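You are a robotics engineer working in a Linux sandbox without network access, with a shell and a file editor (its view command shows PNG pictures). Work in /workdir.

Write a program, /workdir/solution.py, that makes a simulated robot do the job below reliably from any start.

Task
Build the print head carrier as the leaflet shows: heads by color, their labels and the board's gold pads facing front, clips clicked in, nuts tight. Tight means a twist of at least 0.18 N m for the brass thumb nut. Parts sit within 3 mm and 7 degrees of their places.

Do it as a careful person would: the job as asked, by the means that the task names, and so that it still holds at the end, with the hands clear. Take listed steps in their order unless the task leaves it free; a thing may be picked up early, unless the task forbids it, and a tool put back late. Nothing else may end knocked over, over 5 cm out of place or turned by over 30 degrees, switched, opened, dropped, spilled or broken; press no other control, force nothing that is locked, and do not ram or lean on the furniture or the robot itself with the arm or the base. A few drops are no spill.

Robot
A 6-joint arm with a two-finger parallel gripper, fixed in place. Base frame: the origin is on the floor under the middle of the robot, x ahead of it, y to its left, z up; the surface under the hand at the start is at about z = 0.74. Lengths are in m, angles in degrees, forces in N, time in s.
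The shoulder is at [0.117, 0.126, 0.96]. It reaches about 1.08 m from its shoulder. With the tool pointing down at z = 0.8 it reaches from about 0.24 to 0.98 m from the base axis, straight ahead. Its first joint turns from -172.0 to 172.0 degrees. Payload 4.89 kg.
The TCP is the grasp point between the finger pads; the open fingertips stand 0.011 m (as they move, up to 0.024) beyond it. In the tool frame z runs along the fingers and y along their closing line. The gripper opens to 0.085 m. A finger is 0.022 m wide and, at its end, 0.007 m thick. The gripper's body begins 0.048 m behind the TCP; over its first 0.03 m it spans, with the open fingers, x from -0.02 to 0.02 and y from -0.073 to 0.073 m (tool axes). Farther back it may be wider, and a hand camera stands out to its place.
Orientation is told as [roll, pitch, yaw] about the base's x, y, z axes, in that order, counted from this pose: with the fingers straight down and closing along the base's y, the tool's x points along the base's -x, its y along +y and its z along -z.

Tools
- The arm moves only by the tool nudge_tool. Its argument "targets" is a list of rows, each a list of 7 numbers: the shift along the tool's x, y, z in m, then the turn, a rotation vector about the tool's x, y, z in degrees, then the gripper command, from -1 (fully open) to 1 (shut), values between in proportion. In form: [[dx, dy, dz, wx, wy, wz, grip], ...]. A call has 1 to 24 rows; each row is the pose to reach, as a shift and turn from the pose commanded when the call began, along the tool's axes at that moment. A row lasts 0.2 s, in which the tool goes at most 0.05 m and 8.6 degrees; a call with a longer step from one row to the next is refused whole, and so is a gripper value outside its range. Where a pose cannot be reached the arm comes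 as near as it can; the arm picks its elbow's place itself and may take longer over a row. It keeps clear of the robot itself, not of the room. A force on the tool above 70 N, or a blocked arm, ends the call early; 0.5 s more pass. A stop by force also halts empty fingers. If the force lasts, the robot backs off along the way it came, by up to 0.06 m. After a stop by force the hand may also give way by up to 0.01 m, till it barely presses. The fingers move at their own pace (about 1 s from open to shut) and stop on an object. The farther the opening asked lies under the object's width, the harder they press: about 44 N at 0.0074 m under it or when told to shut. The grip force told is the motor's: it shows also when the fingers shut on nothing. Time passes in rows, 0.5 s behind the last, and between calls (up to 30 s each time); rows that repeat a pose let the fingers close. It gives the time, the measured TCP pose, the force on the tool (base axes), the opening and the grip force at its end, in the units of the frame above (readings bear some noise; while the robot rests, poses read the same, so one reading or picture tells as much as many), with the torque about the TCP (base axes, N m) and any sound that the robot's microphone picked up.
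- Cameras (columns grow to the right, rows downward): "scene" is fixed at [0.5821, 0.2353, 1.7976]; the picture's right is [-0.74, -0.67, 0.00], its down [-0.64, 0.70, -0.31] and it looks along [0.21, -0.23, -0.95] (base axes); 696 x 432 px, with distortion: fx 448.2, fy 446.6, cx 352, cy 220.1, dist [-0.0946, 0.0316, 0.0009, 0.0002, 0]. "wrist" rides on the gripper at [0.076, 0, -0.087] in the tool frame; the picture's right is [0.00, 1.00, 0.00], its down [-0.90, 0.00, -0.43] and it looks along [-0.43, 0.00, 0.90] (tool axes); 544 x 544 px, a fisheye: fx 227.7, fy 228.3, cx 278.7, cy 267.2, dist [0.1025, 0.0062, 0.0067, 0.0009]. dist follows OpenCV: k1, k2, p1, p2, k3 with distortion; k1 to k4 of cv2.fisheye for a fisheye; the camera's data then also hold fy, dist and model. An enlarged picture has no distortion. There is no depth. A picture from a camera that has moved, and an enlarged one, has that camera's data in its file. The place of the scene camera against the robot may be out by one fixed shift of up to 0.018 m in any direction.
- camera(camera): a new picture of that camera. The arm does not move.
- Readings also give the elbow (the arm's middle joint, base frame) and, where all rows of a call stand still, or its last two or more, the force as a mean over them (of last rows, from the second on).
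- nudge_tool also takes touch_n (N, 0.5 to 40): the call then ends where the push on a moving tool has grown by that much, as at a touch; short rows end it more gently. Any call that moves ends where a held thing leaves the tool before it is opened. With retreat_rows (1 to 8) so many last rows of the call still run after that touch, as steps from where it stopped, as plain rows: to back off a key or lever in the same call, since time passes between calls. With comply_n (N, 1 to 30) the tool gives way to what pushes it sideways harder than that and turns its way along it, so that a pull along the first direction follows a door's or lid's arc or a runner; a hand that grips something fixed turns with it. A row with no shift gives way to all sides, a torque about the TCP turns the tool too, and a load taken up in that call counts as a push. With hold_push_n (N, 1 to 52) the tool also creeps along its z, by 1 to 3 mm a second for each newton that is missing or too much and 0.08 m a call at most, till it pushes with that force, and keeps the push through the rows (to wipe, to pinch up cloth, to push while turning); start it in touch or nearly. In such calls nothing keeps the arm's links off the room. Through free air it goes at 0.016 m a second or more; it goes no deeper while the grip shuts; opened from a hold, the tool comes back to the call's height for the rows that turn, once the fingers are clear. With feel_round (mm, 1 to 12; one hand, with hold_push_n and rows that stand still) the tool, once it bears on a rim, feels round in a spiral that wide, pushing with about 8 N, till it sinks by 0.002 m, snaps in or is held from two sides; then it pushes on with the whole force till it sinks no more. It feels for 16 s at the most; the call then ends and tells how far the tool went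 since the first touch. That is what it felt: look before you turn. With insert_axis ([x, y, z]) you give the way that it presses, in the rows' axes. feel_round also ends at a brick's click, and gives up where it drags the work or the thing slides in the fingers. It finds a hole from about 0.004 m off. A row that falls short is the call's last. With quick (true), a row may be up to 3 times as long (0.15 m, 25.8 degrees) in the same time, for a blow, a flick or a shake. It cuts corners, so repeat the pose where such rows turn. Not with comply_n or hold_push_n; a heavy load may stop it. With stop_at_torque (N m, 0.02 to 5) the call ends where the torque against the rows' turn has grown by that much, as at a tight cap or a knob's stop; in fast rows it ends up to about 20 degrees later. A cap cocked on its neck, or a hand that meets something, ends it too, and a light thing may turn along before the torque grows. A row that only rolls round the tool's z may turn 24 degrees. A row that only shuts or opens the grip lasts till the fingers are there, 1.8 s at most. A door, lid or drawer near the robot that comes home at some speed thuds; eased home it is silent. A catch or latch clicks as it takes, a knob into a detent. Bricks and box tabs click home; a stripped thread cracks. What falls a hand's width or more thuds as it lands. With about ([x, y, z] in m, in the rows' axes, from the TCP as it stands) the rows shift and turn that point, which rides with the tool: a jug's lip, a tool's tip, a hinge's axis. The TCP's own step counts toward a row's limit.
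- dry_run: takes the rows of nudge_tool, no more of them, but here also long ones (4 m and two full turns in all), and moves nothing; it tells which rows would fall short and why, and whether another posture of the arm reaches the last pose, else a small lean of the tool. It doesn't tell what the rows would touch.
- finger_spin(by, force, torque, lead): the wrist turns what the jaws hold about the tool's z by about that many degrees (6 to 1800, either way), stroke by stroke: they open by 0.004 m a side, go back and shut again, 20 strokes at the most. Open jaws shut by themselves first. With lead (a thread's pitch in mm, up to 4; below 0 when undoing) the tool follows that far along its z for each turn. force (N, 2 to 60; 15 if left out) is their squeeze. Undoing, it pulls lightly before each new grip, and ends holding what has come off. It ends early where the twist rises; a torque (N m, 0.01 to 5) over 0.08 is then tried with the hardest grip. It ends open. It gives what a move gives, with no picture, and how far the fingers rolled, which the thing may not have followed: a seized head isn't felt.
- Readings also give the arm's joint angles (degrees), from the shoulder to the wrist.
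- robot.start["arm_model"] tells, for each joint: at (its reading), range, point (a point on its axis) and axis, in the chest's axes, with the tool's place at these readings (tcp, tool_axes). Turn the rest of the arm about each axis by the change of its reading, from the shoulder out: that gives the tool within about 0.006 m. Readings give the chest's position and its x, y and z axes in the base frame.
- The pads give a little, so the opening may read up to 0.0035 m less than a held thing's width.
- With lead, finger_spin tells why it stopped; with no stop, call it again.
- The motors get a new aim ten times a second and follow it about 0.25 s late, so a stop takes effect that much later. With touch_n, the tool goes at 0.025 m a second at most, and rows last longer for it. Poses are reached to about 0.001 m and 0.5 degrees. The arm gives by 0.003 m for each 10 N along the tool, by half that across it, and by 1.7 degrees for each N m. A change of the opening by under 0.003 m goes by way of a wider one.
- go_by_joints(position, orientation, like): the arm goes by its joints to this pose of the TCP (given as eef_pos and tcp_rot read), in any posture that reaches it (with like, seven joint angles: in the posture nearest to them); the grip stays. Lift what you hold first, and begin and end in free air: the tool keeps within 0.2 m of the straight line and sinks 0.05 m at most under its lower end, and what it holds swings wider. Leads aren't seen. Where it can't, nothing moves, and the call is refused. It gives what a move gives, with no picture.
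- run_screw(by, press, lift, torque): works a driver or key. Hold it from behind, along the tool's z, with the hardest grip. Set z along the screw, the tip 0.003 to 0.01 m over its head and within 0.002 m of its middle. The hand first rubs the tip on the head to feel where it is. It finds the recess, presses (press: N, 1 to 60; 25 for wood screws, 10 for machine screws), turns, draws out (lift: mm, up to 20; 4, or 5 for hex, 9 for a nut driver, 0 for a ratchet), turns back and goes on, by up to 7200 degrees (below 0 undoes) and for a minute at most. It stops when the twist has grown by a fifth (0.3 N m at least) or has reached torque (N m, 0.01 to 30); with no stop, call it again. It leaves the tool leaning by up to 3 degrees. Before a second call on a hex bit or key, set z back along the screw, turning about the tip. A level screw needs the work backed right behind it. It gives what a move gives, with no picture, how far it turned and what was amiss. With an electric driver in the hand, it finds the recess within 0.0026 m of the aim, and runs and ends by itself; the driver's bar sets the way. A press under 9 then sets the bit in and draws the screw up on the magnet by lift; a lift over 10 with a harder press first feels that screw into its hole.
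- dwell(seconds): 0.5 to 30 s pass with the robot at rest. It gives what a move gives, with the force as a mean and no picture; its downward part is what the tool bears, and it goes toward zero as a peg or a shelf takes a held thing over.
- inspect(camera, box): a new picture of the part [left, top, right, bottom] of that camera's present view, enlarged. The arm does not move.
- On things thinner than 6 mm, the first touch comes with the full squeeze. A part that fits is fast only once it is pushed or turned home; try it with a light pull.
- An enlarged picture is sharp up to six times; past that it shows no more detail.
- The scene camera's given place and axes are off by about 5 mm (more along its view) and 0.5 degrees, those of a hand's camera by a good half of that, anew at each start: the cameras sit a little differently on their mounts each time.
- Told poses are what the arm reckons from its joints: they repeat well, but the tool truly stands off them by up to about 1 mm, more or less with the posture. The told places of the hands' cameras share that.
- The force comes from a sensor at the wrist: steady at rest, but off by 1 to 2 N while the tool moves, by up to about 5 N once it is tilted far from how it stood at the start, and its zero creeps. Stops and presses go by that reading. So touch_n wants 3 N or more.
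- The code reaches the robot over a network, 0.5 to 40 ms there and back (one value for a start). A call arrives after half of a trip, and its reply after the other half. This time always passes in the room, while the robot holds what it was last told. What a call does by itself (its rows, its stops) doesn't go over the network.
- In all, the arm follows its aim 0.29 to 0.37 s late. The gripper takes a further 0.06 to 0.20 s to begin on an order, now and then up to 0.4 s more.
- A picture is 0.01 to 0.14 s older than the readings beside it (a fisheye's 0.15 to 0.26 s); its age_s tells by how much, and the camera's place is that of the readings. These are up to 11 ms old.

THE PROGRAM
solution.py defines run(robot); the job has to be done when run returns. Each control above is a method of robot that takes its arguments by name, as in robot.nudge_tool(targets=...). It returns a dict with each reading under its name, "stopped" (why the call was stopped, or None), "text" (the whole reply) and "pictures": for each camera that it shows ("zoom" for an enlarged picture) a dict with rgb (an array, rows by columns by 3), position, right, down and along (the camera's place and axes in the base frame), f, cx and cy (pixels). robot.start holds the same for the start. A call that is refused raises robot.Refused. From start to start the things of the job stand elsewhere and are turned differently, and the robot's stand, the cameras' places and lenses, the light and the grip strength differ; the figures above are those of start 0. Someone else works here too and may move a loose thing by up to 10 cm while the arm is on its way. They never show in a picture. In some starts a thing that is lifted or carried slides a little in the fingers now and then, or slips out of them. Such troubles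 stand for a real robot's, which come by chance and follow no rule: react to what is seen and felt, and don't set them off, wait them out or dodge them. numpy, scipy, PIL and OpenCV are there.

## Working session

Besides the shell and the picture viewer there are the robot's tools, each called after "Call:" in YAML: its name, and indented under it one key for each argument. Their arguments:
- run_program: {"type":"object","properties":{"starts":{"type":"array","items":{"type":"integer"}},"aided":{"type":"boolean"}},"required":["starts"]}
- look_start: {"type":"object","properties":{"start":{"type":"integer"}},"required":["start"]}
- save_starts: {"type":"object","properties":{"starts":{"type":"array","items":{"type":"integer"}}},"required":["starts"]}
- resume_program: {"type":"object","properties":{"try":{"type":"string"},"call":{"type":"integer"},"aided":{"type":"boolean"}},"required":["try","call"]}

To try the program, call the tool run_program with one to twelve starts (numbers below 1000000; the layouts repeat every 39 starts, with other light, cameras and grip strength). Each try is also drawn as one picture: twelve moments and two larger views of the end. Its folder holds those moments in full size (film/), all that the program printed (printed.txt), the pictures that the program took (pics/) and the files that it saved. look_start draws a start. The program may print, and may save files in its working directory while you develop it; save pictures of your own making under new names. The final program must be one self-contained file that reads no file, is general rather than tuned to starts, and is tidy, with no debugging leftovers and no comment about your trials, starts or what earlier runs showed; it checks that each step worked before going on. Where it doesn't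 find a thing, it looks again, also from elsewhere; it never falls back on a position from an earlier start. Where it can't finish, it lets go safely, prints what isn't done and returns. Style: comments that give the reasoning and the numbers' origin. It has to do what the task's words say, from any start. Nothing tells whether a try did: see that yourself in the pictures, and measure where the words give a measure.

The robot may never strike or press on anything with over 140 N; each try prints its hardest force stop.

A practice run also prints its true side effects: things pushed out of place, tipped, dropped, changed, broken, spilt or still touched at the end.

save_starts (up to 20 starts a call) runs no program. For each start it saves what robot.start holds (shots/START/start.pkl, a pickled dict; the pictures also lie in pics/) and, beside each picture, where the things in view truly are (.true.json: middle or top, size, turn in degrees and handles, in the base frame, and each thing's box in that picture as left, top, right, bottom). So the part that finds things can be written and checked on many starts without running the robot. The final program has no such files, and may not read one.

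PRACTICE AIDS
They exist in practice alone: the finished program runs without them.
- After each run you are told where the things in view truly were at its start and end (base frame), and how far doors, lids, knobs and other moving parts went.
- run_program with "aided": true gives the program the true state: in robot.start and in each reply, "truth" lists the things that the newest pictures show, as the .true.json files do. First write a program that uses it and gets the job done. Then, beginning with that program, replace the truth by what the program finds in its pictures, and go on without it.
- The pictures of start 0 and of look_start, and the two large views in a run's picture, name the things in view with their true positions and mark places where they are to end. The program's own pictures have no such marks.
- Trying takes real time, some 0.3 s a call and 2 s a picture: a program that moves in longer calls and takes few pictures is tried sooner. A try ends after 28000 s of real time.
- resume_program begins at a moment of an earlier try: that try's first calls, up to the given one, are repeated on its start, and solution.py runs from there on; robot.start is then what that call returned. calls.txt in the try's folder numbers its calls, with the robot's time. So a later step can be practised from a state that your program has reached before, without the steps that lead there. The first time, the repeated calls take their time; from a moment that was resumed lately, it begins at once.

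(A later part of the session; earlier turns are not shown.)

```bash
cd /workdir; cat src/70_job.py
```

```text
# ---------------------------------------------------------------------------
# The job
# ---------------------------------------------------------------------------

THREAD = 6.0  # the turns from the stud's tip down to the cover, at a pitch of 1 mm
# Where to try when a part meets its pocket's rim; a chamfer takes in about 0.7 mm.
SEARCH = [(0, 0)] + [(size * x, size * y) for size, ways in (
    (0.7, 4), (1.5, 8), (2.8, 4)) for x, y in (
    (0, -1), (0, 1), (1, 0), (-1, 0), (0.8, -0.8), (-0.8, 0.8), (0.8, 0.8), (-0.8, -0.8))[:ways]]


class Setback(Exception):
    """A step didn't work, but it can be tried anew."""


class Impasse(Exception):
    """There is no way to go on."""


class Job:
    def __init__(self, robot):
        self.robot, self.hand = robot, Hand(robot)
        self.arm, self.eye = self.hand.arm, Eye(self.hand)
        self.bench = self.plan = self.load = None
        self.fallen = None  # the kind of a part that has slipped out, and where that was
        self.ready = None  # the board, if its pose is known where one picture wouldn't tell it

    # ----- Moving

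    def travel(self, goal, grip=None):
        """Goes to the goal at 0.2 m/s, or at half of that with a part in the fingers."""
        stations = self.plan.route(self.hand.aim, goal, max(grip or 0, self.hand.opening), self.load)
        arrived = self.hand.go(*stations, step=21 if self.load else 42, grip=grip)
        dbg("travel stopped", self.hand.reply["stopped"], self.hand.measured[:3, 3]) if not arrived else 0  #DBG
        self.check_hold()
        if not arrived:
            self.rise()
            raise Setback("the arm was stopped on its way")

    def feel_to(self, *stations, step=5.0, force=6.0):
        """Goes slowly through the stations; tells whether it got there without a touch."""
        arrived = self.hand.go(*stations, step=step, touch_n=force)
        self.check_hold()
        return arrived

    def rise(self, straight=16.0):
        """Goes straight up by so much, then on to the height for travel."""
        low, high = self.plan.way_up(self.hand.aim, self.load.hanging if self.load else 30, straight)
        for station, step in ((low, 8), (high, 21 if self.load else 42)):
            self.hand.go(station, step=step)
            self.check_hold()

    # ----- Looking

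    def find_carrier(self):
        """Looks for the carrier from above the bench, then measures it from all round."""
        for x, y in ((660, 90), (560, 90), (740, 90), (660, 250), (660, -70)):
            self.hand.go(tool_pose((x, y, TABLE + 310), 0, 14))
            carrier = spot_carrier(self.eye.wide())
            if carrier is None:
                continue
            views = []
            # Far-apart places pin down the carrier's yaw, far-apart yaws the camera's mount.
            for yaw, x, y in ((0, -70, -30), (-75, -50, 20), (-150, -50, -20), (0, 70, -30),
                              (75, 50, 20), (150, 50, -20)):
                tool = tool_pose(moved(carrier, [x, y, 150]), heading(carrier) + 90 + yaw)
                if self.arm.spare(tool) > 5 and self.hand.go(tool):
                    views.append(self.eye.at(moved(carrier, corners((-100, 100, -75, 75, 7, DECK))), 0))
                    keep("cal", views[-1])  #DBG
            carrier, error, support = calibrate(views, carrier)
            if support > 0.6 and len(views) > 3:
                self.eye.error, self.bench = error, Bench(carrier)
                self.plan = Planner(self.arm, self.bench)
                dbg("carrier", carrier[:2, 3], heading(carrier))  #DBG
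                return
        raise Impasse("the carrier wasn't found")

    def survey(self, offset=0):
        """Overlapping wide views of the whole bench, from high enough to clear the leaflet."""
        views = []
        for y, lean, xs in ((-170, 0, (380, 130, -130, -380)), (20, 10, (-400, -200, 0, 200, 380))):
            for x in xs:
                place = moved(self.bench.carrier, [min(x + offset, 380), y - abs(offset), 310])
                tool = tool_pose(place, np.degrees(np.arctan2(place[1], place[0])) / 2, lean)
                self.travel(self.plan.within_reach(tool), FULL_OPENING)
                views.append(self.eye.wide())
                keep("survey", views[-1])  #DBG
        if len(self.bench.fixtures) == 1:
            leaflet = spot_leaflet(views, self.bench.carrier)
            if leaflet is not None:
                self.bench.fixtures.append((LEAFLET, leaflet @ LEAFLET_LEAN))
        self.bench.update(views)
        dbg("survey missing", [s.kind.name for s in SEATS if self.bench.lacks(s.kind)])  #DBG

    def look_round(self, kind, place, again=True):
        """Looks for a part from all round a place, and tells whether it was found.

        One that lies on the carrier or leans on something is then moved to the bare bench.
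        """
        guess, tried, views = Part(kind, kind.rests[-1], shift(*place[:2], TABLE + 20)), [], []
        for _ in range(4):
            tried.append(self.plan.look_pose(guess, self.hand.aim, tried))
            self.travel(tried[-1], FULL_OPENING)
            views.append(self.eye.at(guess.middle + corners(centred(210, 210, 0, 0)), 0))
            keep("round", views[-1], kind=kind.name, truth=_TRUTH[0], carrier=self.bench.carrier, at=place, n=len(self.bench.fitted))  #DBG
            self.bench.update(views[-1:])
            if not self.bench.lacks(kind, SURE):
                return True
        doubtful = self.bench.doubtful(kind)
        part = spot_fallen(views, kind, place, self.bench.obstacles(*doubtful))
        dbg("look round", kind.name, part.merit, part.raised, part.rest.tipped, part.spot[2, 2], against_truth(self, part))  #DBG
        if again and 0.3 < part.merit < 0.75 and norm((part.middle - place)[:2]) > 45:
            return self.look_round(kind, part.middle, False)  # it was at the edge of the views
        if part.merit < SURE - 0.05:
            return False
        self.bench.parts = [p for p in self.bench.parts if p not in doubtful] + [part]
        if kind is BOARD and not part.rest.tipped:  # on its edge it can be taken as it is
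            self.ready = part
        elif part.raised:
            self.move(part, self.plan.restage(part))
        return True

    def search(self, kind):
        """Searches the whole bench for a part, and then the carrier and whatever has its colour."""
        for offset in (0, 60, -60):
            self.survey(offset)
            if not self.bench.lacks(kind, SURE):
                return
            self.bench.upset |= self.bench.lacks(kind)
            for place in [part.middle for part in self.bench.doubtful(kind)] + [self.bench.carrier[:3, 3]]:
                if self.look_round(kind, place):
                    return

    def examine(self, kind, near=None):
        """A part of this kind, seen close up just now, with its sides told apart."""
        tried, last, trust = [], None, 0.0
        for attempt in range(10):
            if not any(part.kind is kind for part in self.bench.parts):
                self.search(kind)
            if kind is BOARD and self.ready:
                return self.ready
            known = [part for part in self.bench.parts if part.kind is kind]
            if not known:
                break
            part = min(known, key=lambda p: norm(p.middle - self.arm.base) - 1000 * p.merit
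                       if near is None else norm(p.middle - near))
            tried.append(self.plan.look_pose(part, self.hand.aim, tried))
            self.travel(tried[-1], FULL_OPENING)
            view = self.eye.at(part.middle + corners(centred(110, 110, -10, 10)), 0)
            keep("look " + kind.name, view)  #DBG
            seen = [p for p in self.bench.update([view]) if p.kind is kind and p.merit > SURE - 0.05 * attempt]
            dbg("examine", kind.name, [(p.merit, p.rest.tipped, against_truth(self, p)) for p in seen])  #DBG
            if not seen:  # it may have been moved, or have fallen a little way off
                self.bench.update([self.eye.at(part.middle + corners(centred(240, 240, 0, 0)), 0)])
                if part in self.bench.parts and (attempt % 2 or part.merit < 0.45):
                    self.bench.parts.remove(part)
                    if self.bench.upset:
                        self.look_round(kind, part.middle)
                continue
            sighting = min(seen, key=lambda p: norm(p.middle - part.middle))
            part, lead = sighting.oriented(view, self.bench.rests(kind))
            self.bench.parts[self.bench.parts.index(sighting)] = part
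            # A narrow lead wants a second look from elsewhere; looks that agree add up.
            trust = lead + (trust if last and kind.alike(last.frame, part.frame) else -trust)
            if trust > 0.33 - 0.03 * attempt:
                return part
            last = part
        raise Impasse(f"the {kind.name} wasn't found")

    def look_in_hand(self, standing):
        view = self.eye.at(moved(self.hand.aim, self.load.points), 22)
        keep("A" if standing else "B", view, held=self.load.held, mount=self.eye.mount, kind=self.load.kind.name)  #DBG
        held, support = spot_held(view, self.eye.mount, self.load, standing)
        if support > 0.55:
            self.load.held = held

    def sight_seat(self, goal):
        """The goal as the camera sees it from here, so that the arm's own error drops out."""
        view = self.eye.at(moved(goal, self.load.shape.points), 35)
        keep("seat", view, held=self.load.held, goal=goal, mount=self.eye.mount, carrier=self.bench.carrier, n=len(self.bench.fitted), kind=self.load.kind.name)  #DBG
        world = inv(view.camera)
        around = Solid.join([view.hand, self.load.shape.at(inv(self.eye.mount) @ self.load.held)] + [
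            seat.kind.shape.at(world @ self.bench.carrier @ seat.frame) for seat in self.bench.fitted])
        offset, support = fit(CARRIER, [view], lambda v, _: world @ shift(v) @ self.bench.carrier,
                              [0.4, 0.4, 0.3], [1, 0.7, 0.5], [around], 1)
        dbg("seat", offset, support, "told-aim", untwist(inv(self.hand.aim) @ view.told @ inv(MOUNT)))  #DBG
        return shift(offset) @ goal

    # ----- Handling

    def holds(self, load):
        """Whether the fingers have stopped on the part; the pads give by up to 3.5 mm."""
        return self.hand.opening > max(self.hand.grip + 1, load.width - 3.5)

    def check_hold(self):
        """Raises a setback if the fingers have lost their part, and notes where to look for it."""
        load = self.load
        if not load:
            return
        if "left the tool" in (self.hand.reply["stopped"] or ""):
            self.hand.rows([self.hand.aim] * 3)  # time for empty fingers to shut
        if not self.holds(load):
            dbg("LOST", load.kind.name, self.hand.measured[:3, 3], self.hand.heard)  #DBG
            self.fallen = load.kind, self.hand.measured[:3, 3]
            self.load, self.bench.upset = None, True
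            self.rise()
            raise Setback(f"the {load.kind.name} slipped out of the fingers")

    def pick(self, part, grasp, opening):
        tool, name = part.frame @ grasp.taking, part.kind.name
        load = Load(part.kind, part.rest, inv(grasp.holding), grasp.width)
        low, high = self.plan.way_up(tool, load.hanging)
        if part is self.ready:
            self.ready = None
        self.travel(high, opening)
        if not self.feel_to(low, tool):
            dbg("touch on way to grasp", self.hand.reply["stopped"], self.hand.measured[:3, 3] - tool[:3, 3])  #DBG
            self.hand.go(high)
            raise Setback(f"something was in the way of the {name}")
        if part.kind is BOARD and not load.thin:
            # Its edges are only 2 mm high: the fingertips have to slide along the bench, and a
            # hard squeeze would force the board out under them.
            self.feel_to(shift(0, 0, -6) @ tool, step=1.0, force=4)
            dbg("felt bench", self.hand.measured[:3, 3] - tool[:3, 3], self.hand.force)  #DBG
            self.hand.go(shift(0, 0, (fingertip(grasp.width) - fingertip(opening)) / 3) @ self.hand.measured)
            self.hand.set_grip(grasp.width - 3.5)
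        else:
            self.hand.set_grip(0)
        dbg("gripped", grasp.width, self.hand.opening, self.hand.reply["grasp_force"], untwist(inv(tool) @ self.hand.measured), self.hand.force)  #DBG
        if not self.holds(load) or self.hand.opening > grasp.width + (4 if part.raised else 1.8):
            self.hand.set_grip(opening)
            self.rise()
            raise Setback(f"the fingers missed the {name}")
        self.bench.parts.remove(part)
        if part.rest is IN_STAND:
            self.bench.fixtures.append((STAND, part.frame))
        # The pads centre the part; along them it stays where it stood.
        load.held[[0, 2], 3] += (inv(self.hand.measured) @ tool)[[0, 2], 3]
        self.load = load
        if not part.raised:
            self.look_in_hand(standing=True)
        self.rise()

    def let_go(self, spare, straight=16.0):
        self.hand.set_grip(self.load.width + spare)
        self.load = None
        self.rise(straight)

    def set_down(self, frame, rest):
        load = self.load
        tool = frame @ inv(load.held)
        low, high = self.plan.way_up(tool, load.hanging)
        self.travel(high)
        if self.feel_to(low, shift(0, 0, 4) @ tool):
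            self.feel_to(shift(0, 0, -5) @ tool, step=1.0, force=4)
        dbg("set down", untwist(inv(tool) @ self.hand.measured), self.hand.force, self.hand.reply["stopped"])  #DBG
        self.let_go(10)
        self.bench.parts.append(Part(load.kind, rest, frame @ inv(rest.frame)))

    def move(self, part, plan):
        if not plan:
            raise Setback(f"no way was found to take the {part.kind.name}")
        grasp, opening, frame, rest = plan
        dbg("restage", grasp.cost, opening, frame[:3, 3], part.rest.tipped, rest.tipped, part.frame[2, :3] @ grasp.taking[:3, :3])  #DBG
        self.pick(part, grasp, opening)
        self.set_down(frame, rest)

    def put_aside(self):
        """Sets down what is still in the fingers, at a free spot."""
        self.rise()
        load, obstacles = self.load, self.bench.obstacles()
        rest = BOARD.rests[0] if load.thin else load.rest
        frame = self.plan.place_for(self.plan.free_frames(rest, self.hand.aim[:3, 3], obstacles),
                                    inv(load.held), load.width, obstacles)
        if frame is None:
            raise Impasse(f"there is no room to set the {load.kind.name} down")
        self.set_down(frame, rest)
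        if load.thin:  # without its stand it may fall flat
            self.fallen, self.bench.upset = (BOARD, self.bench.parts.pop().middle), True

    def take(self, seat):
        """Gets a part for this seat into the fingers; gives the pose that it has to go to."""
        for _ in range(6):
            part = self.examine(seat.kind)
            direct = self.plan.direct(part, seat)
            if direct:
                grasp, opening, goal = direct
                dbg("direct", grasp.cost, opening)  #DBG
                self.pick(part, grasp, opening)
                return goal
            plan = not self.ready and self.plan.restage(part)
            neighbour = not plan and self.plan.blocker(part, seat)
            if neighbour:
                dbg("blocker", neighbour.kind.name)  #DBG
                part = self.examine(neighbour.kind, neighbour.middle)
                plan = self.plan.restage(part)
            self.move(part, plan)
            if part.kind is BOARD:
                self.ready = self.bench.parts[-1]
        raise Setback(f"no way was found to take the {seat.kind.name}")

    # ----- Fitting

    def height_over(self, goal):
        return (self.hand.measured @ self.load.held)[2, 3] - goal[2, 3]

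    def state(self, tag, goal):  #DBG
        dbg(tag, "off", moved(inv(self.bench.carrier), (self.hand.measured @ self.load.held)[:3, 3]) - moved(inv(self.bench.carrier), goal[:3, 3]), "F", self.hand.force, self.hand.reply["torque"], self.hand.opening, self.hand.reply["stopped"], self.hand.heard)  #DBG

    def on_stud(self):
        """Whether the nut has caught on its stud: it then holds against a nudge with some 5 N."""
        aim, before = self.hand.aim, self.hand.force
        self.hand.go(aim @ shift(0, 2, 0), step=1)
        held = (before - self.hand.force) @ aim[:3, 1]
        dbg("on stud", held)  #DBG
        self.hand.go(aim, step=1)
        return held > 2.5

    def find_way_in(self, seat, goal, offsets):
        """Lowers the part at each offset in turn; gives the tool's pose at the seat once it goes in."""
        height = seat.entry + 1.5
        for x, y in offsets:
            tool = shift(self.bench.carrier[:3, :2] @ [x, y + seat.bias]) @ goal @ inv(self.load.held)
            self.hand.go(shift(0, 0, max(0, height + 2.5 - self.height_over(goal))) @ self.hand.aim,
                         shift(0, 0, height + 2.5) @ tool)
            self.feel_to(*(shift(0, 0, z) @ tool for z in (max(height - 7, 3), 3, -4)), step=1.3, force=8)
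            height = self.height_over(goal)
            self.state(f"down {x} {y}", goal)  #DBG
            if self.on_stud() if seat.kind is NUT else height < 3.5 or "snap" in self.hand.heard:
                return tool
        return None

    def click_in(self, tool):
        """Pushes till the catch clicks; one that was silent has to bear a light pull."""
        for depth, force in ((6, 16), (11, 28)):
            self.feel_to(shift(0, 0, -depth) @ tool, step=1.3, force=force)
            self.state("pushed", tool @ self.load.held)  #DBG
            if "snap" in self.hand.heard:
                return True
        self.hand.go(tool, step=2)
        resting = self.hand.force[2]
        self.hand.go(shift(0, 0, 3) @ tool, step=1)
        self.state("pulled", tool @ self.load.held)  #DBG
        if self.hand.force[2] > min(resting, 0) - 4:
            return False
        self.feel_to(shift(0, 0, -4) @ tool, step=1.3, force=16)
        return True

    def tighten(self):
        """Spins the nut down its stud; tells whether the twist rose past the 0.18 N m asked for."""
        turned = 0.0
        for _ in range(8):
            reply = self.hand.note(self.robot.finger_spin(by=1800, lead=1.0, torque=0.2))
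            turned += reply["fingers rolled"]
            dbg("spun", turned, reply["stopped"], self.hand.measured[:3, 3])  #DBG
            # A twist that rises well before the thread's end is a snag, not the seat.
            if "rose to the torque" in (reply["stopped"] or "") and turned > 0.8 * 360 * THREAD:
                # Some more for a margin; a weak grip slips before that, which does no harm.
                self.hand.note(self.robot.finger_spin(by=240, lead=1.0, torque=0.3))
                dbg("margin", self.hand.reply["fingers rolled"], self.hand.reply["stopped"])  #DBG
                return True
        return False

    def insert(self, seat, goal, offsets):
        """Brings the held part home and lets go of it; tells whether it went in."""
        load = self.load

        def approach():
            return self.plan.way_up(goal @ inv(load.held), load.hanging, seat.entry + 4)

        self.travel(self.plan.backdrop(approach()[1], load))
        self.look_in_hand(standing=False)
        low, high = approach()
        self.travel(high)
        self.feel_to(low)
        self.hand.heard = ""
        tool = self.find_way_in(seat, self.sight_seat(goal), offsets)
        if tool is None:
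            self.rise(seat.entry)
            return False
        if seat.clicks and not self.click_in(tool):
            self.rise(seat.entry + 4)
            raise Setback(f"the {load.kind.name} didn't click in")
        tight = seat.kind is not NUT or self.tighten()
        self.let_go(12 if seat.kind is NUT else 6)
        if not tight:
            raise Impasse("the nut didn't tighten")
        self.bench.fitted.append(seat)
        keep("done", self.eye.at(moved(goal, load.shape.points), 25), goal=goal, n=len(self.bench.fitted), carrier=self.bench.carrier, kind=load.kind.name)  #DBG
        return True

    def fit(self, seat):
        for _ in range(8):
            try:
                if self.load:
                    self.put_aside()
                if self.fallen:
                    (kind, place), self.fallen = self.fallen, None
                    if not self.look_round(kind, place):
                        self.search(kind)
                goal = self.take(seat)
                # A part that doesn't go in may have slid in the fingers: measure it once more.
                if self.insert(seat, goal, SEARCH[:9]) or self.insert(seat, goal, SEARCH):
                    return
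                raise Setback(f"the {seat.kind.name} didn't go in")
            except Setback as setback:
                print(f"Trying again: {setback}.")
                dbg("SETBACK", setback)  #DBG
        raise Impasse(f"the {seat.kind.name} couldn't be fitted")

    def withdraw(self):
        """Leaves the hand empty and clear of the work."""
        if self.load:
            self.put_aside()
        self.travel(tool_pose(moved(self.bench.carrier, [0, -220, 280]), 0), FULL_OPENING)


def run(robot):
    job, done = Job(robot), 0
    try:
        job.find_carrier()
        job.survey()
        for seat in SEATS:
            dbg("=====", seat.kind.name, job.hand.reply["t"])  #DBG
            job.fit(seat)
            done += 1
    except (Setback, Impasse, robot.Refused) as trouble:
        print(f"Stopped: {trouble}. Not done: {', '.join(seat.kind.name for seat in SEATS[done:])}.")
    try:
        if job.bench:
            job.withdraw()
    except (Setback, Impasse, robot.Refused) as trouble:
        print(f"The hand couldn't withdraw: {trouble}.")
```

```bash
cd /workdir; cat src/30_arm.py src/40_sight.py src/45_eye.py
```

```text
# ---------------------------------------------------------------------------
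# The arm and its hand
# ---------------------------------------------------------------------------

DOWN = pose(np.diag([-1.0, 1.0, -1.0]))  # the tool at roll = pitch = yaw = 0
FULL_OPENING = 85.0
# The hand camera's nominal place and axes (right, down, along) in the tool frame.
MOUNT = pose(np.array([Y, unit(np.array([-0.9027, 0, -0.4303])),
                       unit(np.array([-0.4303, 0, 0.9027]))]).T, (76.4, 0, -86.2))


def tool_pose(place, yaw, lean=0.0):
    """The tool at this place; a lean above 0 swings the fingers away from the camera's side."""
    return shift(place) @ turn(Z, yaw) @ turn(Y, -lean) @ DOWN


def fingertip(opening):
    """How far the fingertips stand beyond the TCP: they move on an arc (from side views)."""
    return np.interp(opening, [0, 21, 34, 55, 70, 85], [24.5, 24.2, 23.3, 20.5, 16.7, 11.0])


def hand_boxes(opening):
    """The hand in the tool frame (from side views): pads first, then links, body, camera, plug."""
    y, tip = opening / 2, fingertip(opening)
    finger = [(-11, 11, y, y + 7.3, tip - 37.5, tip),
              (-8, 8, y + 7, y + 14, tip - 43, tip - 7),
              (-15, 15, y, min(y + 37, 76), tip - 55, tip - 41),
              (-19, 19, y / 2, min(y + 49, 76), tip - 72, tip - 55),
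              (-20, 20, 0, min(y + 63, 76), tip - 115, tip - 72)]
    return ([(a, b, s * c, s * d, e, f) for a, b, c, d, e, f in finger for s in (1, -1)]
            + [(-40, 40, -40, 40, -190, -86), (60, 102, -16, 16, -130, -80),
               (-56, -30, -16, 16, -140, -80)])


class Kinematics:
    """Closed-form kinematics of the arm in its elbow-up posture, sized from arm_model."""

    def __init__(self, start):
        model = start["arm_model"]
        point, axis = 1000 * np.array(model["point"]), np.array(model["axis"])
        self.base = 1000 * np.array(start["chest position"]) + point[0]
        self.upper = norm(np.cross(point[3] - point[1], axis[1]))
        self.fore = norm(np.cross(point[4] - point[3], axis[1]))
        self.aside = (point[5] - point[0]) @ axis[1]
        self.link = abs((point[6] - point[5]) @ axis[5])
        self.tool = (1000 * np.array(model["tcp"]) - point[5]) @ axis[6]
        self.roll_limit = model["range"][6][1] - 3

    def wrist(self, place, way):
        """For a TCP and tool axis: the last joints' crossing, the arm plane's normal, axis 5."""
        cross = place - self.tool * way
        x, y, _ = cross - self.base
        swing = np.arctan2(y, x) - np.arcsin(min(1.0, self.aside / np.hypot(x, y)))
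        normal = np.array([-np.sin(swing), np.cos(swing), 0])
        return cross, normal, unit(np.cross(way, normal))

    def roll(self, tool):
        """The last joint's angle."""
        way = tool[:3, 2]
        fifth = self.wrist(tool[:3, 3], way)[2]
        return np.degrees(np.arctan2(tool[:3, 1] @ fifth, tool[:3, 1] @ np.cross(fifth, way)))

    def spare(self, tool):
        """How much reach is left at this pose; below 0 the arm can't take it."""
        cross, normal, fifth = self.wrist(tool[:3, 3], tool[:3, 2])
        span = norm(cross - self.link * fifth - self.aside * normal - self.base)
        if abs(self.roll(tool)) > self.roll_limit or abs(tool[:3, 2] @ normal) > 0.85:
            return -100.0  # at the roll's stop, or near the wrist's singularity
        return min(self.upper + self.fore - span, span - 230)  # folded closer, it meets itself

    def links(self, tool):
        """The wrist's housings (about 90 mm across) and the forearm's end, as boxes."""
        way = tool[:3, 2]
        cross, normal, fifth = self.wrist(tool[:3, 3], way)
        second = pose(np.c_[fifth, np.cross(way, fifth), way], cross)
        first = pose(np.c_[fifth, normal, np.cross(fifth, normal)], cross - self.link * fifth)
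        return Solid.join([Solid.of([(-55, 60, -45, 45, -45, 55)], second),
                           Solid.of([(-45, 45, -190, 60, -45, 45)], first)])

    def coordinates(self, tool):
        """Place, yaw and lean; the yaw is counted so that going by it never passes the roll's stop."""
        _, _, z, w = Rotation.from_matrix((tool @ DOWN)[:3, :3]).as_quat()
        x, y, _ = tool[:3, 3] - self.base
        yaw, bearing = np.degrees([2 * np.arctan2(z, w), np.arctan2(y, x)])
        yaw += 360 * round((bearing - self.roll(tool) - yaw) / 360)
        return np.r_[tool[:3, 3], yaw, untwist(turn(Z, -yaw) @ tool @ DOWN)[3:5]]

    def between(self, a, b, step, swing=8.0):
        """Poses from a to b on a straight line; a part in a leaning grasp stays upright on it."""
        first = self.coordinates(a)
        change = self.coordinates(b) - first
        count = int(max(norm(change[:3]) / step, (abs(change[3]) + norm(change[4:])) / swing)) + 1
        return [shift(c[:3]) @ turn(Z, c[3]) @ twist([0, 0, 0, *c[4:], 0]) @ DOWN
                for c in first + np.outer(np.arange(1, count + 1) / count, change)]


class Hand:
    """Drives the arm to poses in the base frame; nudge_tool itself only takes relative rows."""

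    def __init__(self, robot):
        self.robot, self.arm = robot, Kinematics(robot.start)
        self.reply, self.grip = robot.start, FULL_OPENING
        self.bias = np.zeros(3)  # from the pose readings to the frame of the camera's told places
        self.heard = ""
        self.aim = self.measured

    @property
    def measured(self):
        axes = Rotation.from_euler("xyz", self.reply["tcp_rot"], degrees=True).as_matrix()
        return pose(axes, 1000 * np.array(self.reply["eef_pos"]) + self.bias) @ DOWN

    @property
    def opening(self):
        return 1000 * self.reply["opening"]

    @property
    def force(self):
        return np.array(self.reply["contact_force"])

    def note(self, reply, poses=()):
        """Takes in a reply. Rows count from the aim, which a stop or a short row resets."""
        self.reply, stopped = reply, reply["stopped"]
        self.heard += reply.get("heard") or ""
        measured = self.measured
        if len(poses) and stopped and "on the row's line" in stopped:
            way = [a @ twist(s * untwist(inv(a) @ b)) for a, b in zip([self.aim, *poses], poses)
                   for s in np.linspace(0, 1, 11)]
            self.aim = min(way, key=lambda p: norm(p[:3, 3] - measured[:3, 3]))
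        elif stopped or not len(poses):
            self.aim = measured
        elif norm(self.force) > 4:  # the arm gives under load, so its pose says little of the aim
            self.aim = poses[-1]
        else:
            distance, angle = apart(poses[-1], measured)
            # Poses are reached to about 0.3 mm; a blend is better than either aim or reading.
            share = 1 if distance > 2 or angle > 1 else 0.4
            self.aim = poses[-1] @ twist(share * untwist(inv(poses[-1]) @ measured))
        return reply

    def rows(self, poses, grip=None, **options):
        """Runs through the poses in one call, a row each; tells whether the arm got to the last."""
        self.grip = self.grip if grip is None else grip
        command = float(np.clip(1 - 2 * self.grip / FULL_OPENING, -1, 1))
        targets = [[*map(float, untwist(inv(self.aim) @ p) / [1000, 1000, 1000, 1, 1, 1]), command]
                   for p in poses]
        reply = self.note(self.robot.nudge_tool(targets=targets, **options), poses)
        return not reply["stopped"] and "out of reach" not in reply["text"]

    def go(self, *stations, step=42.0, grip=None, **options):
        """Goes on straight lines through the stations; a repeated last row lets the arm settle."""
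        poses = [self.aim]
        for station in stations:
            poses += self.arm.between(poses[-1], station, step)
        calls = [poses[k:k + 20] for k in range(1, len(poses), 20)]  # each under half a turn
        return all(self.rows(part + part[-1:], grip, **options) for part in calls)

        return self.rows([self.aim] * 2, opening)


# ---------------------------------------------------------------------------
# Pictures, and fitting shapes to their edges
# ---------------------------------------------------------------------------

class View:
    """An enlarged (hence undistorted) picture of the hand camera."""

    def __init__(self, picture, tool, opening):
        self.rgb, self.focal = picture["rgb"], picture["f"]
        self.centre = np.array([picture["cx"], picture["cy"]])
        axes = Rotation.from_matrix(np.c_[picture["right"], picture["down"], picture["along"]])
        self.told = pose(axes.as_matrix(), 1000 * np.array(picture["position"]))
        self.camera, self.tool, self.opening = self.told, tool, opening
        self.hand = Solid.of(hand_boxes(opening)[:11], inv(MOUNT))
        # The square root evens out the grain between light and shade.
        self.tone = cv2.GaussianBlur(16 * np.sqrt(self.rgb.astype(np.float32) + 4), (0, 0), 0.6)

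    @property
    def eye(self):
        return self.camera[:3, 3]

    def pixels(self, seen):
        """Pixels of points given in the camera's frame."""
        return self.focal * seen[..., :2] / np.maximum(seen[..., 2:], 1.0) + self.centre

    def project(self, points):
        return self.pixels(moved(inv(self.camera), points))

    def sample(self, image, points):
        """The values of an image of this view at points in space; 0 outside of it."""
        return map_coordinates(image, np.moveaxis(self.project(points)[..., ::-1], -1, 0), order=0)

    def inside(self, pixels, margin=4):
        return ((pixels > margin) & (pixels < np.array(self.rgb.shape[1::-1]) - margin)).all(-1)

    def on_plane(self, pixels, height):
        rays = np.concatenate([(pixels - self.centre) / self.focal,
                               np.ones(np.shape(pixels)[:-1] + (1,))], -1) @ self.camera[:3, :3].T
        return self.eye + rays * ((height - self.eye[2]) / np.minimum(rays[..., 2:], -1e-3))

    def scale(self, point):
        """Pixels per mm at a point."""
        return self.focal / max(moved(inv(self.camera), point)[2], 1.0)

    @property
    def table_scale(self):
        """Pixels per mm on the bench, as far as the camera's height tells."""
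        return 0.9 * self.focal / (self.eye[2] - TABLE)

    def cover(self, shape, frame, origin=(0, 0), size=None):
        """A mask of the pixels that a shape takes up, in the picture or a part of it."""
        mask = np.zeros(self.rgb.shape[:2] if size is None else size, np.uint8)
        for box in (self.project(moved(frame, shape.points)) - origin).reshape(-1, 8, 2):
            hull = cv2.convexHull(np.int32(8 * np.clip(box, -3000, 3000)))
            cv2.fillConvexPoly(mask, hull, 1, shift=3)
        return mask

    @cached_property
    def tints(self):
        """Per pixel, log red/green, log green/blue and log brightness, less the bench's nearby.

        Taken against the bench, they hardly depend on the lamp, the camera or the arm's shadow.
        """
        red, green, blue = cv2.split(np.log(cv2.GaussianBlur(self.rgb + np.float32(12), (0, 0), 0.8)))
        raw = np.dstack([red - green, green - blue, (red + green + blue) / 3])
        small = raw[::4, ::4]
        even = norm(small - cv2.blur(small, (5, 5))) < 0.04
        tan = even & (small[..., 0] > -0.06) & (small[..., 0] < 0.35) & (abs(small[..., 1] - 0.3) < 0.22)
        usual = np.median(small[tan] if tan.any() else small.reshape(-1, 3), axis=0)
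        bench = np.float32(even & (abs(small - usual) < [0.05, 0.12, 0.9]).all(-1))
        # The felt has nearly the bench's colour, so patches of its size don't count as bench.
        width = 2 * int(3 * self.table_scale) + 1
        bench = cv2.morphologyEx(bench, cv2.MORPH_OPEN, np.ones((width, width), np.uint8))[..., None]
        sums = np.dstack([small * bench, bench])
        sums = cv2.GaussianBlur(sums, (0, 0), 3) + 0.03 * cv2.GaussianBlur(sums, (0, 0), 12)
        sums += 1e-4 * np.append(usual, 1).astype(np.float32)
        return raw - cv2.resize(sums[..., :3] / sums[..., 3:], raw.shape[1::-1])

    def slopes(self, ends, reach):
        """The contrast across pieces of edge (two pixels each), up to `reach` pixels aside.

        Colours are averaged along the piece first, which brings faint edges out of the grain.
        """
        along = ends[:, 1] - ends[:, 0]
        normal = unit(np.c_[-along[:, 1], along[:, 0]])
        offsets = np.arange(-np.ceil(reach) - 2, np.ceil(reach) + 2.1, 0.5)
        grid = (ends[:, 0, None, None] + np.linspace(0, 1, 8)[:, None, None] * along[:, None, None]
                + offsets[:, None] * normal[:, None, None]).astype(np.float32)
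        colours = cv2.remap(self.tone, grid.reshape(len(ends), -1, 2), None, cv2.INTER_LINEAR,
                            borderMode=cv2.BORDER_REPLICATE).reshape(len(ends), 8, -1, 3).mean(1)
        return offsets, normal, 2 * norm(gaussian_filter1d(colours, 1.0, axis=1, order=1))

    def edges(self, ends, reach):
        """For each piece, the likeliest edge's pixel, the piece's normal and a weight up to 1."""
        offsets, normal, slope = self.slopes(ends, reach)
        peak = (slope >= np.roll(slope, 1, 1)) & (slope > np.roll(slope, -1, 1))
        # Beyond a clear contrast, nearness counts for more than strength.
        merit = (peak * np.minimum(slope, 12 + 0.1 * slope) * np.exp(-(offsets / reach) ** 2)
                 * (abs(offsets) <= reach))
        best, rows = np.clip(merit.argmax(1), 1, len(offsets) - 2), np.arange(len(ends))
        before, at, after = (slope[rows, best + k] for k in (-1, 0, 1))
        found = offsets[best] + 0.25 * (before - after) / np.minimum(before - 2 * at + after, -1e-6)
        weight = (merit.max(1) > 0) * np.clip((at - 2) / 8, 0, 1)  # the grain's slope is about 2
        return ends.mean(1) + found[:, None] * normal, normal, weight

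    def slide(self, shape, frame, reach):
        """The level shift, up to about `reach` mm, that lays a shape best on edges, and how well."""
        middle = moved(frame, shape.middle)
        ends = self.project(moved(frame, shape.seen_from(moved(inv(frame), self.eye))[0]))
        ends, reach = ends[self.inside(ends).all(1)], reach * self.scale(middle)
        if not len(ends):
            return np.zeros(3), 0.0
        offsets, normal, slope = self.slopes(ends, reach)
        slope = gaussian_filter1d(np.minimum(slope, 12), 2.0, axis=1)
        steps = np.array(list(itertools.product(np.linspace(-reach, reach, 41), repeat=2)))
        steps = steps[norm(steps) <= reach]
        merit = slope[np.arange(len(ends)), np.int32(2 * (steps @ normal.T - offsets[0]) + 0.5)].mean(1)
        return self.on_plane(self.project(middle) + steps[merit.argmax()], middle[2]) - middle, merit.max()


def fit(shape, views, place, spread, reaches, blockers=None, inner=0.4, start=0.0):
    """Fits a shape to the edges in the views, by Gauss-Newton steps with ever shorter reach.

    place(values, k) gives the shape's pose in the frame of camera k; the values are expected
    within `spread` of 0. blockers[k] is what stands in the way, in that camera's frame.
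    Edges inside the outline count by `inner`. Gives the values and the support: the share of
    the outline that lies on an edge, half of it counted in the direction where that share is
    least, so that a bar's long sides can't vouch for its ends.
    """
    spread = np.array(spread, float)
    values, support = np.zeros(len(spread)) + start, 0.0
    for reach in reaches:
        pieces = []
        for k, view in enumerate(views):
            frame = place(values, k)
            ends, outline = shape.seen_from(inv(frame)[:3, 3])
            seen = moved(frame, ends)
            pixels = view.pixels(seen)
            keep = view.inside(pixels).all(1) & (norm(pixels[:, 1] - pixels[:, 0]) > 1)
            if blockers:
                keep &= ~blockers[k].hides(np.zeros(3), seen.mean(1), -0.3)
            if keep.sum() < 4:
                continue
            middle, scale = ends[keep].mean(1), view.focal / seen[keep, :, 2].mean()
            found, normal, weight = view.edges(pixels[keep], max(1.5, reach * scale))
            per_mm = max(scale, 2.0)  # coarser pictures can't place an edge any better

            def miss(trial):
                return ((view.pixels(moved(place(trial, k), middle)) - found) * normal).sum(1)

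            now = miss(values)
            slope = np.array([miss(values + 0.01 * e) - now for e in np.eye(len(values))]).T / 0.01
            pieces.append((slope / per_mm, now / per_mm, weight, outline[keep], normal))
        if not pieces:
            return values, 0.0
        slope, miss_mm, weight, outline, normal = map(np.concatenate, zip(*pieces))
        step = np.zeros(len(values))
        for _ in range(6):  # Cauchy weights drop wrong matches; a good one is off by 0.25 mm
            left = miss_mm + slope @ step
            trust = (weight * np.where(outline, 1, inner) / 0.25 ** 2
                     / (1 + (left / (0.35 * reach)) ** 2))
            step = -np.linalg.solve((slope.T * trust) @ slope + np.diag(spread ** -2),
                                    (slope.T * trust) @ miss_mm + values / spread ** 2)
        values = values + step
        hit = (abs(miss_mm + slope @ step) < 0.4) * np.minimum(2 * weight, 1)
        angles = np.radians(range(0, 180, 15))
        facing = (normal[outline] @ [np.cos(angles), np.sin(angles)]) ** 2
        shares = hit[outline] @ facing / np.maximum(facing.sum(0), 2)
        support = (shares.min() + hit[outline].sum() / max(outline.sum(), 8)) / 2
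    return values, support


class Eye:
    """The hand camera, with the error of its mount once that is known."""

    def __init__(self, hand):
        self.hand, self.lens = hand, hand.robot.start["pictures"]["wrist"]
        self.error = np.eye(4)  # the true camera in the frame of the told one
        self.biases = []

    @property
    def mount(self):
        return MOUNT @ self.error

    def shoot(self, box):
        reply = self.hand.robot.inspect(camera="wrist", box=[int(round(v)) for v in box])
        view = View(reply["pictures"]["zoom"], self.hand.aim, self.hand.opening)
        view.camera = view.told @ self.error
        self.biases.append((view.told @ inv(MOUNT))[:3, 3] - 1000 * np.array(self.hand.reply["eef_pos"]))
        self.hand.bias = np.mean(self.biases, axis=0)
        dbg("bias", self.biases[-1], self.hand.bias) if len(self.biases) % 10 == 0 else 0  #DBG
        return view

    def wide(self):
        """The widest window that the hand leaves free: about 60 degrees, above the fingers."""
        x, y = self.lens["cx"], self.lens["cy"]
        return self.shoot([x - 108, y - 160, x + 108, y + 32])

    def at(self, points, margin=8):
        """A window round the points; 92 pixels is the sixfold enlargement that is still sharp."""
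        seen = moved(inv(self.hand.aim @ self.mount), points)
        angle = np.minimum(np.arctan2(norm(seen[:, :2]), seen[:, 2]), 0.95)[:, None]
        bent = angle * np.polyval([*self.lens["dist"][::-1], 1], angle ** 2) * unit(seen[:, :2])
        pixels = bent * [self.lens["f"], self.lens["fy"]] + [self.lens["cx"], self.lens["cy"]]
        middle = (pixels.max(0) + pixels.min(0)) / 2
        half = np.maximum(np.ptp(pixels, axis=0) / 2 + margin, 40)
        return self.shoot(np.clip([*(middle - half), *(middle + half)], 0, 543))
```

```bash
cd /workdir; cat src/50_spot.py
```

```text
# ---------------------------------------------------------------------------
# Finding things on the bench
# ---------------------------------------------------------------------------

# Colours in terms of View.tints: the hue (the angle of the first two tints) and its spread, the
# range of saturation (their length), and the range of brightness. They were read off pictures
# under many lamps. Black and brass have a second row for where they mirror the lamp.
COLOURS = [
    ("red", -2, 18, 0.25, 9, -9, 9), ("orange", 42, 14, 0.33, 9, -9, 9),
    ("wood", 49, 14, 0.13, 0.9, -9, 0), ("bronze", 53, 14, 0.13, 0.9, -9, 9),
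    ("brass", 76, 18, 0.15, 1.1, -9, 9), ("brass", 110, 35, 0.05, 0.45, 0.15, 9),
    ("yellow", 86, 14, 0.3, 9, -9, 9), ("felt", 102, 36, 0.04, 0.6, -9, 9),
    ("green", 149, 28, 0.2, 9, -9, 9), ("teal", 187, 12, 0.25, 9, -9, 9),
    ("cyan", 211, 16, 0.28, 9, -9, 9), ("white", 240, 28, 0.055, 0.33, -0.6, 9),
    ("purple", 286, 16, 0.28, 9, -9, 9), ("magenta", 326, 17, 0.35, 9, -9, 9),
    ("black", 0, 999, 0.001, 0.4, -9, -0.8), ("black", 250, 28, 0.07, 0.4, -9, 0)]


def likeness(view, *colours):
    """How well each pixel has one of the colours, from 0 to 1."""
    a, b, light = cv2.split(view.tints)
    saturation, hue = cv2.cartToPolar(a, b, angleInDegrees=True)
    maps = []
    for _, middle, spread, least, most, darkest, brightest in (c for c in COLOURS if c[0] in colours):
        off = (hue - middle + 180) % 360 - 180
        # Light from the bench tints shadows tan: in the dark, such hues need more saturation.
        excess = saturation - least + (0.2 * np.minimum(light, 0) if 30 < middle < 120 else 0)
        within = np.minimum.reduce([2 * excess / least, 3 * (1 - saturation / most),
                                    2 * (light - darkest), 2 * (brightest - light)])
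        maps.append(np.exp(-0.5 * (off / spread) ** 4) * np.clip(within + 0.5, 0, 1))
    return np.max(maps, axis=0)


def level(values):
    """A shift along the bench and a turn about its normal."""
    return twist([values[0], values[1], 0, 0, 0, values[2]])


class Part:
    """A part as it was seen: `spot` is its place and yaw on the bench."""

    def __init__(self, kind, rest, spot, merit=1.0):
        self.kind, self.rest, self.spot, self.merit = kind, rest, spot, merit

    @staticmethod
    def lying(kind, frame, merit):
        """A part in any pose; its spot is then as little tilted as its rests allow."""
        ways = [(frame @ turn(Z, yaw) @ inv(rest.frame), rest) for rest in kind.rests for yaw in kind.turns]
        spot, rest = max(ways, key=lambda way: way[0][2, 2])
        return Part(kind, rest, spot, merit)

    @property
    def frame(self):
        return self.spot @ self.rest.frame

    @property
    def middle(self):
        return moved(self.frame, self.kind.shape.middle)

    @property
    def raised(self):
        """Whether it lies on or against something, rather than on the bare bench."""
        return self.spot[2, 3] > TABLE + 2.5 or self.spot[2, 2] < np.cos(np.radians(4))

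    @property
    def solid(self):
        return self.rest.shape.at(self.frame)

    def outline(self, view, colour, yaws, reach):
        """Moves, by up to `reach` mm and one of the yaws, to where it covers most of its colour."""
        scale, pixel = view.scale(self.middle), view.project(self.middle)
        shrink = min(1.0, 45 / (scale * norm(self.rest.shape.size)))  # a coarse match will do
        half, slack = int(scale * norm(self.rest.shape.size) * 0.75), int(scale * reach)
        corner = np.round(pixel) - half
        grid = np.float32([[shrink, 0, shrink * (slack - corner[0])],
                           [0, shrink, shrink * (slack - corner[1])]])
        window = cv2.warpAffine(cv2.GaussianBlur(colour, (0, 0), 0.4 / shrink) - 0.35, grid,
                                (int(2 * shrink * (half + slack)) + 1,) * 2)
        best = (-np.inf,)
        for yaw in yaws:
            mask = view.cover(self.rest.shape, self.spot @ turn(Z, yaw) @ self.rest.frame, corner,
                              (2 * half, 2 * half))
            mask = cv2.resize(np.float32(mask), None, None, shrink, shrink, cv2.INTER_AREA)
            _, score, _, at = cv2.minMaxLoc(cv2.matchTemplate(window, mask, cv2.TM_CCORR))
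            best = max(best, (score, yaw, at))
        found = view.on_plane(pixel + np.array(best[2]) / shrink - slack, self.middle[2])
        self.spot = shift(found - self.middle) @ self.spot @ turn(Z, best[1])

    def settled(self, view, colour):
        """The part fitted to the edges, and rated by them and by the colour inside and around."""
        inverse, grain = inv(view.camera), max(1.0, 2 / view.scale(self.middle))
        shape, spot = self.rest.shape, self.spot
        values, support = fit(shape, [view], lambda v, _: inverse @ spot @ level(v) @ self.rest.frame,
                              [3, 3, 10], grain * np.array([2.5, 2, 1.5, 1, 0.7, 0.5]), [view.hand])
        part = Part(self.kind, self.rest, spot @ level(values))
        inside, width = view.cover(shape, part.frame), 2 * int(3 * view.scale(self.middle)) + 1
        around = cv2.dilate(inside, np.ones((width, width), np.uint8)) - inside
        shown = view.inside(view.project(moved(part.frame, shape.points)), 0).mean()
        contrast = max(0.0, cv2.mean(colour, inside)[0] - cv2.mean(colour, around)[0])
        part.merit = shown * support * contrast ** 0.5 * (0.9 if self.rest.tipped else 1)
        return part

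    def fitted(self, view, colour):
        """As settled(), with a second start in case shadow or glare has misled the colour."""
        part, length = self.settled(view, colour), max(self.rest.shape.size)
        # A small part's outline says little of its yaw.
        yaws = range(0, 180, 15) if length < 40 and part.merit < 0.75 and self.kind is not NUT else (0,)
        slides = [view.slide(part.rest.shape, part.spot @ turn(Z, yaw) @ part.rest.frame, 4 + length / 10)
                  for yaw in yaws]
        (aside, _), yaw = max(zip(slides, yaws), key=lambda slide: slide[0][1])
        if norm(aside) < 1 and not yaw:
            return part
        other = Part(self.kind, self.rest, shift(aside) @ part.spot @ turn(Z, yaw))
        return max(part, other.settled(view, colour), key=lambda p: p.merit)

    def marked(self, view):
        """Up to 0.6 if the marks that face the camera show, down to -0.4 if not; 0 if none face it."""
        if not self.kind.marks:
            return 0.0
        ends = view.project(moved(self.frame, self.kind.marks.seen_from(moved(inv(self.frame), view.eye))[0]))
        ends = ends[view.inside(ends).all(1)]
        return view.edges(ends, 1.5)[2].mean() - 0.4 if len(ends) else 0.0

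    def oriented(self, view, rests):
        """The likeliest of the ways to fill this part's outline, and its lead over the next."""
        kind, options = self.kind, []
        colour, extent = likeness(view, *self.rest.colours), abs(self.rest.frame[:3, :3] @ kind.shape.size)
        for rest, yaw in itertools.product(rests, (0, 90, 180, 270)):
            part = Part(kind, rest, self.spot @ turn(Z, yaw))
            if (abs(abs((turn(Z, yaw) @ rest.frame)[:3, :3] @ kind.shape.size) - extent).max() < 2.5
                    and not any(kind.alike(part.frame, other.frame) for other in options)):
                options.append(part.settled(view, colour))
        scores = [part.merit + part.marked(view) - 0.05 * part.rest.tipped for part in options]
        dbg("oriented", [(p.rest.tipped, p.merit, p.marked(view)) for p in options])  #DBG
        return options[np.argmax(scores)], max(scores) - max(sorted(scores)[:-1], default=-1)


def spot_parts(view, kind, rests, allowed):
    """The places in a view, among the allowed pixels, that may hold a part of this kind."""
    found, colours = [], {rest.colours: likeness(view, *rest.colours) for rest in rests}
    blur = np.median(kind.shape.size) / 4.5 * view.table_scale  # so that smaller specks don't stand out
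    heat = cv2.GaussianBlur(colours[rests[0].colours] * allowed, (0, 0), blur)
    for _ in range(5):
        _, warmth, _, pixel = cv2.minMaxLoc(heat)
        if warmth < 0.25:
            break
        tries = []
        for rest in rests:
            colour, length = colours[rest.colours], max(rest.shape.size)
            height, step = moved(rest.frame, rest.shape.middle)[2], 400 / max(length, 40)
            part = Part(kind, rest, on_table(*view.on_plane(np.array(pixel), TABLE + height)[:2], 0))
            part.outline(view, colour * allowed, np.arange(0, 180, 2 * step), length / 2)
            part.outline(view, colour * allowed, np.arange(-1.5, 1.6, 0.5) * step, 5)
            tries.append(part.fitted(view, colour))
            if tries[-1].merit > 0.85:
                break
        found.append(max(tries, key=lambda p: p.merit))
        heat *= cv2.dilate(view.cover(found[-1].rest.shape, found[-1].frame), np.ones((9, 9), np.uint8)) == 0
        cv2.circle(heat, pixel, int(2 * blur), 0, -1)
    return found


def covering_poses(kind, views, colours, near, random):
    """Poses near a point that cover most of a colour in all views, climbed to from random ones."""
    shape, (points, areas) = kind.shape, kind.shape.skin
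    turns, places = Rotation.random(300, random), random.normal(near, 3, (300, 3))
    for step in np.geomspace(1, 0.05, 60):
        new = Rotation.from_rotvec(random.normal(0, 0.35 * step, places.shape)) * turns
        places = np.r_[places, places + new.apply(random.normal(0, step * (3 + shape.size / 7), places.shape))]
        turns = Rotation.concatenate([turns, new])
        axes = turns.as_matrix().transpose(0, 2, 1)
        spots, faces = points @ axes + places[:, None], areas @ axes
        scores = sum((np.maximum((faces * unit(view.eye - places)[:, None]).sum(2), 0)
                      * (view.sample(colour, spots) - 0.35)).sum(1)
                     for view, colour in zip(views, colours)).reshape(2, -1)
        order = np.argsort(-scores.max(0))[:max(30, int(0.95 * scores.shape[1]))]
        order += scores.argmax(0)[order] * scores.shape[1]  # of each pair, the better one goes on
        turns, places = turns[order], places[order]
    poses = []
    for frame in map(pose, turns.as_matrix(), places):
        if not any(kind.alike(frame, other) for other in poses):
            poses.append(frame)
    return poses


def spot_fallen(views, kind, around, known):
    """A part that lies any way, also on other things, from views of its place from all round.

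    The views vote for where its colour is. Poses there are fitted to the edges, and the best is
    then jolted and fitted anew some times, in case it has settled on the wrong ones.
    """
    shape, random = kind.shape, np.random.default_rng(0)
    colours = [likeness(view, kind.colour) for view in views]
    blockers = [Solid.join([view.hand, known.seen_in(view.camera)]) for view in views]

    def blurred(mm):
        return [cv2.GaussianBlur(c, (0, 0), mm * view.table_scale) for view, c in zip(views, colours)]

    def settled(guess):
        values, support = fit(shape, views,
                              lambda v, k: inv(views[k].camera) @ guess @ twist(v) @ shift(-shape.middle),
                              [3] * 3 + [10] * 3, [3, 2.5, 2, 1.5, 1, 0.7, 0.5], blockers)
        frame = guess @ twist(values) @ shift(-shape.middle)
        solid, points = shape.at(frame), moved(frame, shape.points)
        shown = np.sort([view.inside(view.project(points)).mean() for view in views])[-3:].mean()
        possible = min(solid.gap(known), solid.lowest() - TABLE) > -3
        # Of two poses that look alike, the more upright one is likelier.
        return possible * shown * (support + 0.03 * frame[2, 2]), guess @ twist(values)

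    grid = np.mgrid[-150:151:4, -150:151:4, 2:120:4].reshape(3, -1).T + [*around[:2], TABLE]
    votes = [view.sample(colour, grid) for view, colour in zip(views, blurred(np.median(shape.size) / 4.5))]
    votes = np.sort(votes, axis=0)[1:].mean(0) * ~known.holds(grid, 2)  # it may be hidden in one view
    found = [(0.0, np.eye(4))]
    while len(found) < 4 and votes.max() > 0.25 and found[-1][0] < 0.7:
        peak = grid[votes.argmax()]
        votes *= norm(grid - peak) > max(shape.size) / 2 + 10
        best = max(map(settled, covering_poses(kind, views, blurred(0.7), peak, random)[:8]), key=itemgetter(0))
        for _ in range(20):
            best = max(best, settled(best[1] @ twist(random.normal(0, [*shape.size / 12, 8, 4, 4]))), key=itemgetter(0))
        found.append(best)
        dbg("fallen", peak, best[0], best[1][:3, 3], best[1][2, 2])  #DBG
    merit, frame = max(found, key=itemgetter(0))
    flips = [np.eye(4)] + [turn(axis, 180) for axis in (X, Y, Z) if kind is BOARD]  # told apart by its pads
    return max((Part.lying(kind, frame @ flip @ shift(-shape.middle), merit) for flip in flips),
               key=lambda part: sum(part.marked(view) for view in views))


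def spot_held(view, mount, load, standing):
    """How a part sits in the fingers: its pose in the tool frame, and the support for it.

    One picture says little about depth. While the part still stands on the bench its height is
    known, so the picture gives its place along the pads. A later change is a slide downward.
    """
    camera, down = inv(mount), -view.tool[2, :3]
    pads = shift(0, 0, fingertip(view.opening) - 6) @ turn(Y, np.degrees(np.arctan2(down[0], down[2])))
    blockers = [Solid.of(hand_boxes(view.opening)[:2 if load.thin else 11], camera)]

    def place(v, _):
        return camera @ pads @ twist(v) @ inv(pads) @ load.held

    # Each trial: how far it may go along the pads, downward and in pitch; its start; its doubt.
    if standing:
        trials = [((2, 0.3, 0.3), x, 0, abs(x) / 200) for x in (0, -2, 2, -4, 4)]
    else:
        trials = ([((0.25, 0.25, 0.2), 0, 0, 0)]
                  + [((0.25, 4, 1.5), 0, z, 0.04 + z / 300) for z in (0, 3, 6, 9, 13)]
                  + [((3, 3, 1.5), x, z, 0.12 if max(load.shape.size) > 60 else 0.3)
                     for x in (0, -3, 3) for z in (0, 4)])
    results = []
    for (along, downward, pitch), x, z, doubt in trials:
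        values, support = fit(load.shape, [view], place, [along, 0.35, downward, 0.3, pitch, 0.4],
                              [2, 1.5, 1, 0.7, 0.5], blockers, start=np.array([x, 0, z, 0, 0, 0]))
        results.append((support - doubt - max(0, abs(values[0]) - 2 * along) / 5, support, values))
    _, support, values = max(results, key=lambda result: result[0])
    dbg("in hand", "A" if standing else "B", values, support)  #DBG
    return mount @ place(values, 0), support


def spot_carrier(view):
    """The carrier's pose, from a cyan and a magenta patch side by side and then from its edges."""
    patches = []
    for colour in ("cyan", "magenta"):
        _, _, stats, middles = cv2.connectedComponentsWithStats(np.uint8(likeness(view, colour) > 0.4))
        patches.append(view.on_plane(middles[1:][stats[1:, 4] > 12], TABLE + PATCH_Z))
    best, least = None, 0.6
    for cyan, magenta in itertools.product(*patches):
        x, y, _ = magenta - cyan
        if abs(np.hypot(x, y) - 24) > 5:
            continue
        for off in (0, -4, 4):  # two patches give the yaw to some degrees only
            guess = (on_table(*(cyan + magenta)[:2] / 2, np.degrees(np.arctan2(y, x)) + off)
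                     @ shift(0, -PATCH_Y, 0))
            values, support = fit(ROUGH_CARRIER, [view],
                                  lambda v, _: inv(view.camera) @ guess @ level(v) @ shift(0, 0, v[3]),
                                  [5, 5, 4, 3], [8, 6, 4, 3, 2, 1.5], inner=1)
            if support > least:
                best, least = guess @ level(values), support
    return best


def calibrate(views, carrier):
    """The carrier's pose and the camera's error on its mount, from views at different yaws.

    As the hand turns, the mount's error turns with it while the carrier stays; that tells the
    two apart. Each view may also be off by the arm's own error, some tenths of a mm.
    """
    def place(v, k):
        return inv(views[k].told @ twist(v[3:9])) @ shift(v[9 + 3 * k:12 + 3 * k]) @ carrier @ level(v)

    spread, blockers = [9, 9, 3] + [4] * 3 + [0.25] * 3 + [0.3] * 3 * len(views), [v.hand for v in views]
    values = np.r_[np.zeros(9), np.ravel([v.slide(ROUGH_CARRIER, carrier, 14)[0] for v in views])]
    for _ in range(3):  # a view that settled on wrong edges starts anew from what the others say
        values, _ = fit(ROUGH_CARRIER, views, place, spread, [3, 3, 2, 1.5, 1], blockers, 1, values)
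        values[9:] = 0
    values, support = fit(CARRIER, views, place, spread, [1, 0.7, 0.6, 0.5], blockers, 1, values)
    dbg("calibrate", values[:9], support, values[9:].reshape(-1, 3).T)  #DBG
    return carrier @ level(values), twist(values[3:9]), support


def spot_leaflet(views, carrier):
    """The middle and yaw of the leaflet's foot: the longest straight border of white behind the carrier."""
    points = []
    for view in views:
        white = np.argwhere(likeness(view, "white")[::3, ::3] > 0.5)[:, ::-1] * 3.0
        points.append(moved(inv(carrier), view.on_plane(white, TABLE)))
    points = np.concatenate(points)
    points = points[(points[:, 1] > 88) & (points[:, 1] < 420) & (abs(points[:, 0]) < 500)]
    best, least = None, 200
    for yaw in range(-40, 41):
        x, y, _ = moved(turn(Z, -yaw), points).T
        before = np.cumsum(np.histogram(y, np.arange(0, 450, 2))[0])
        jump = before[16:] - 2 * before[8:-8] + before[:-16]
        if jump.max() > least:
            least, foot = jump.max(), 2 * jump.argmax() + 18
            along = np.sort(x[(y > foot) & (y < foot + 60)])
            counts = np.searchsorted(along, along + LEAFLET_WIDTH) - np.arange(len(along))
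            along = along[counts.argmax():][:counts.max()]
            best = carrier @ turn(Z, yaw) @ shift((along[0] + along[-1]) / 2, foot, 0)
    return best
```

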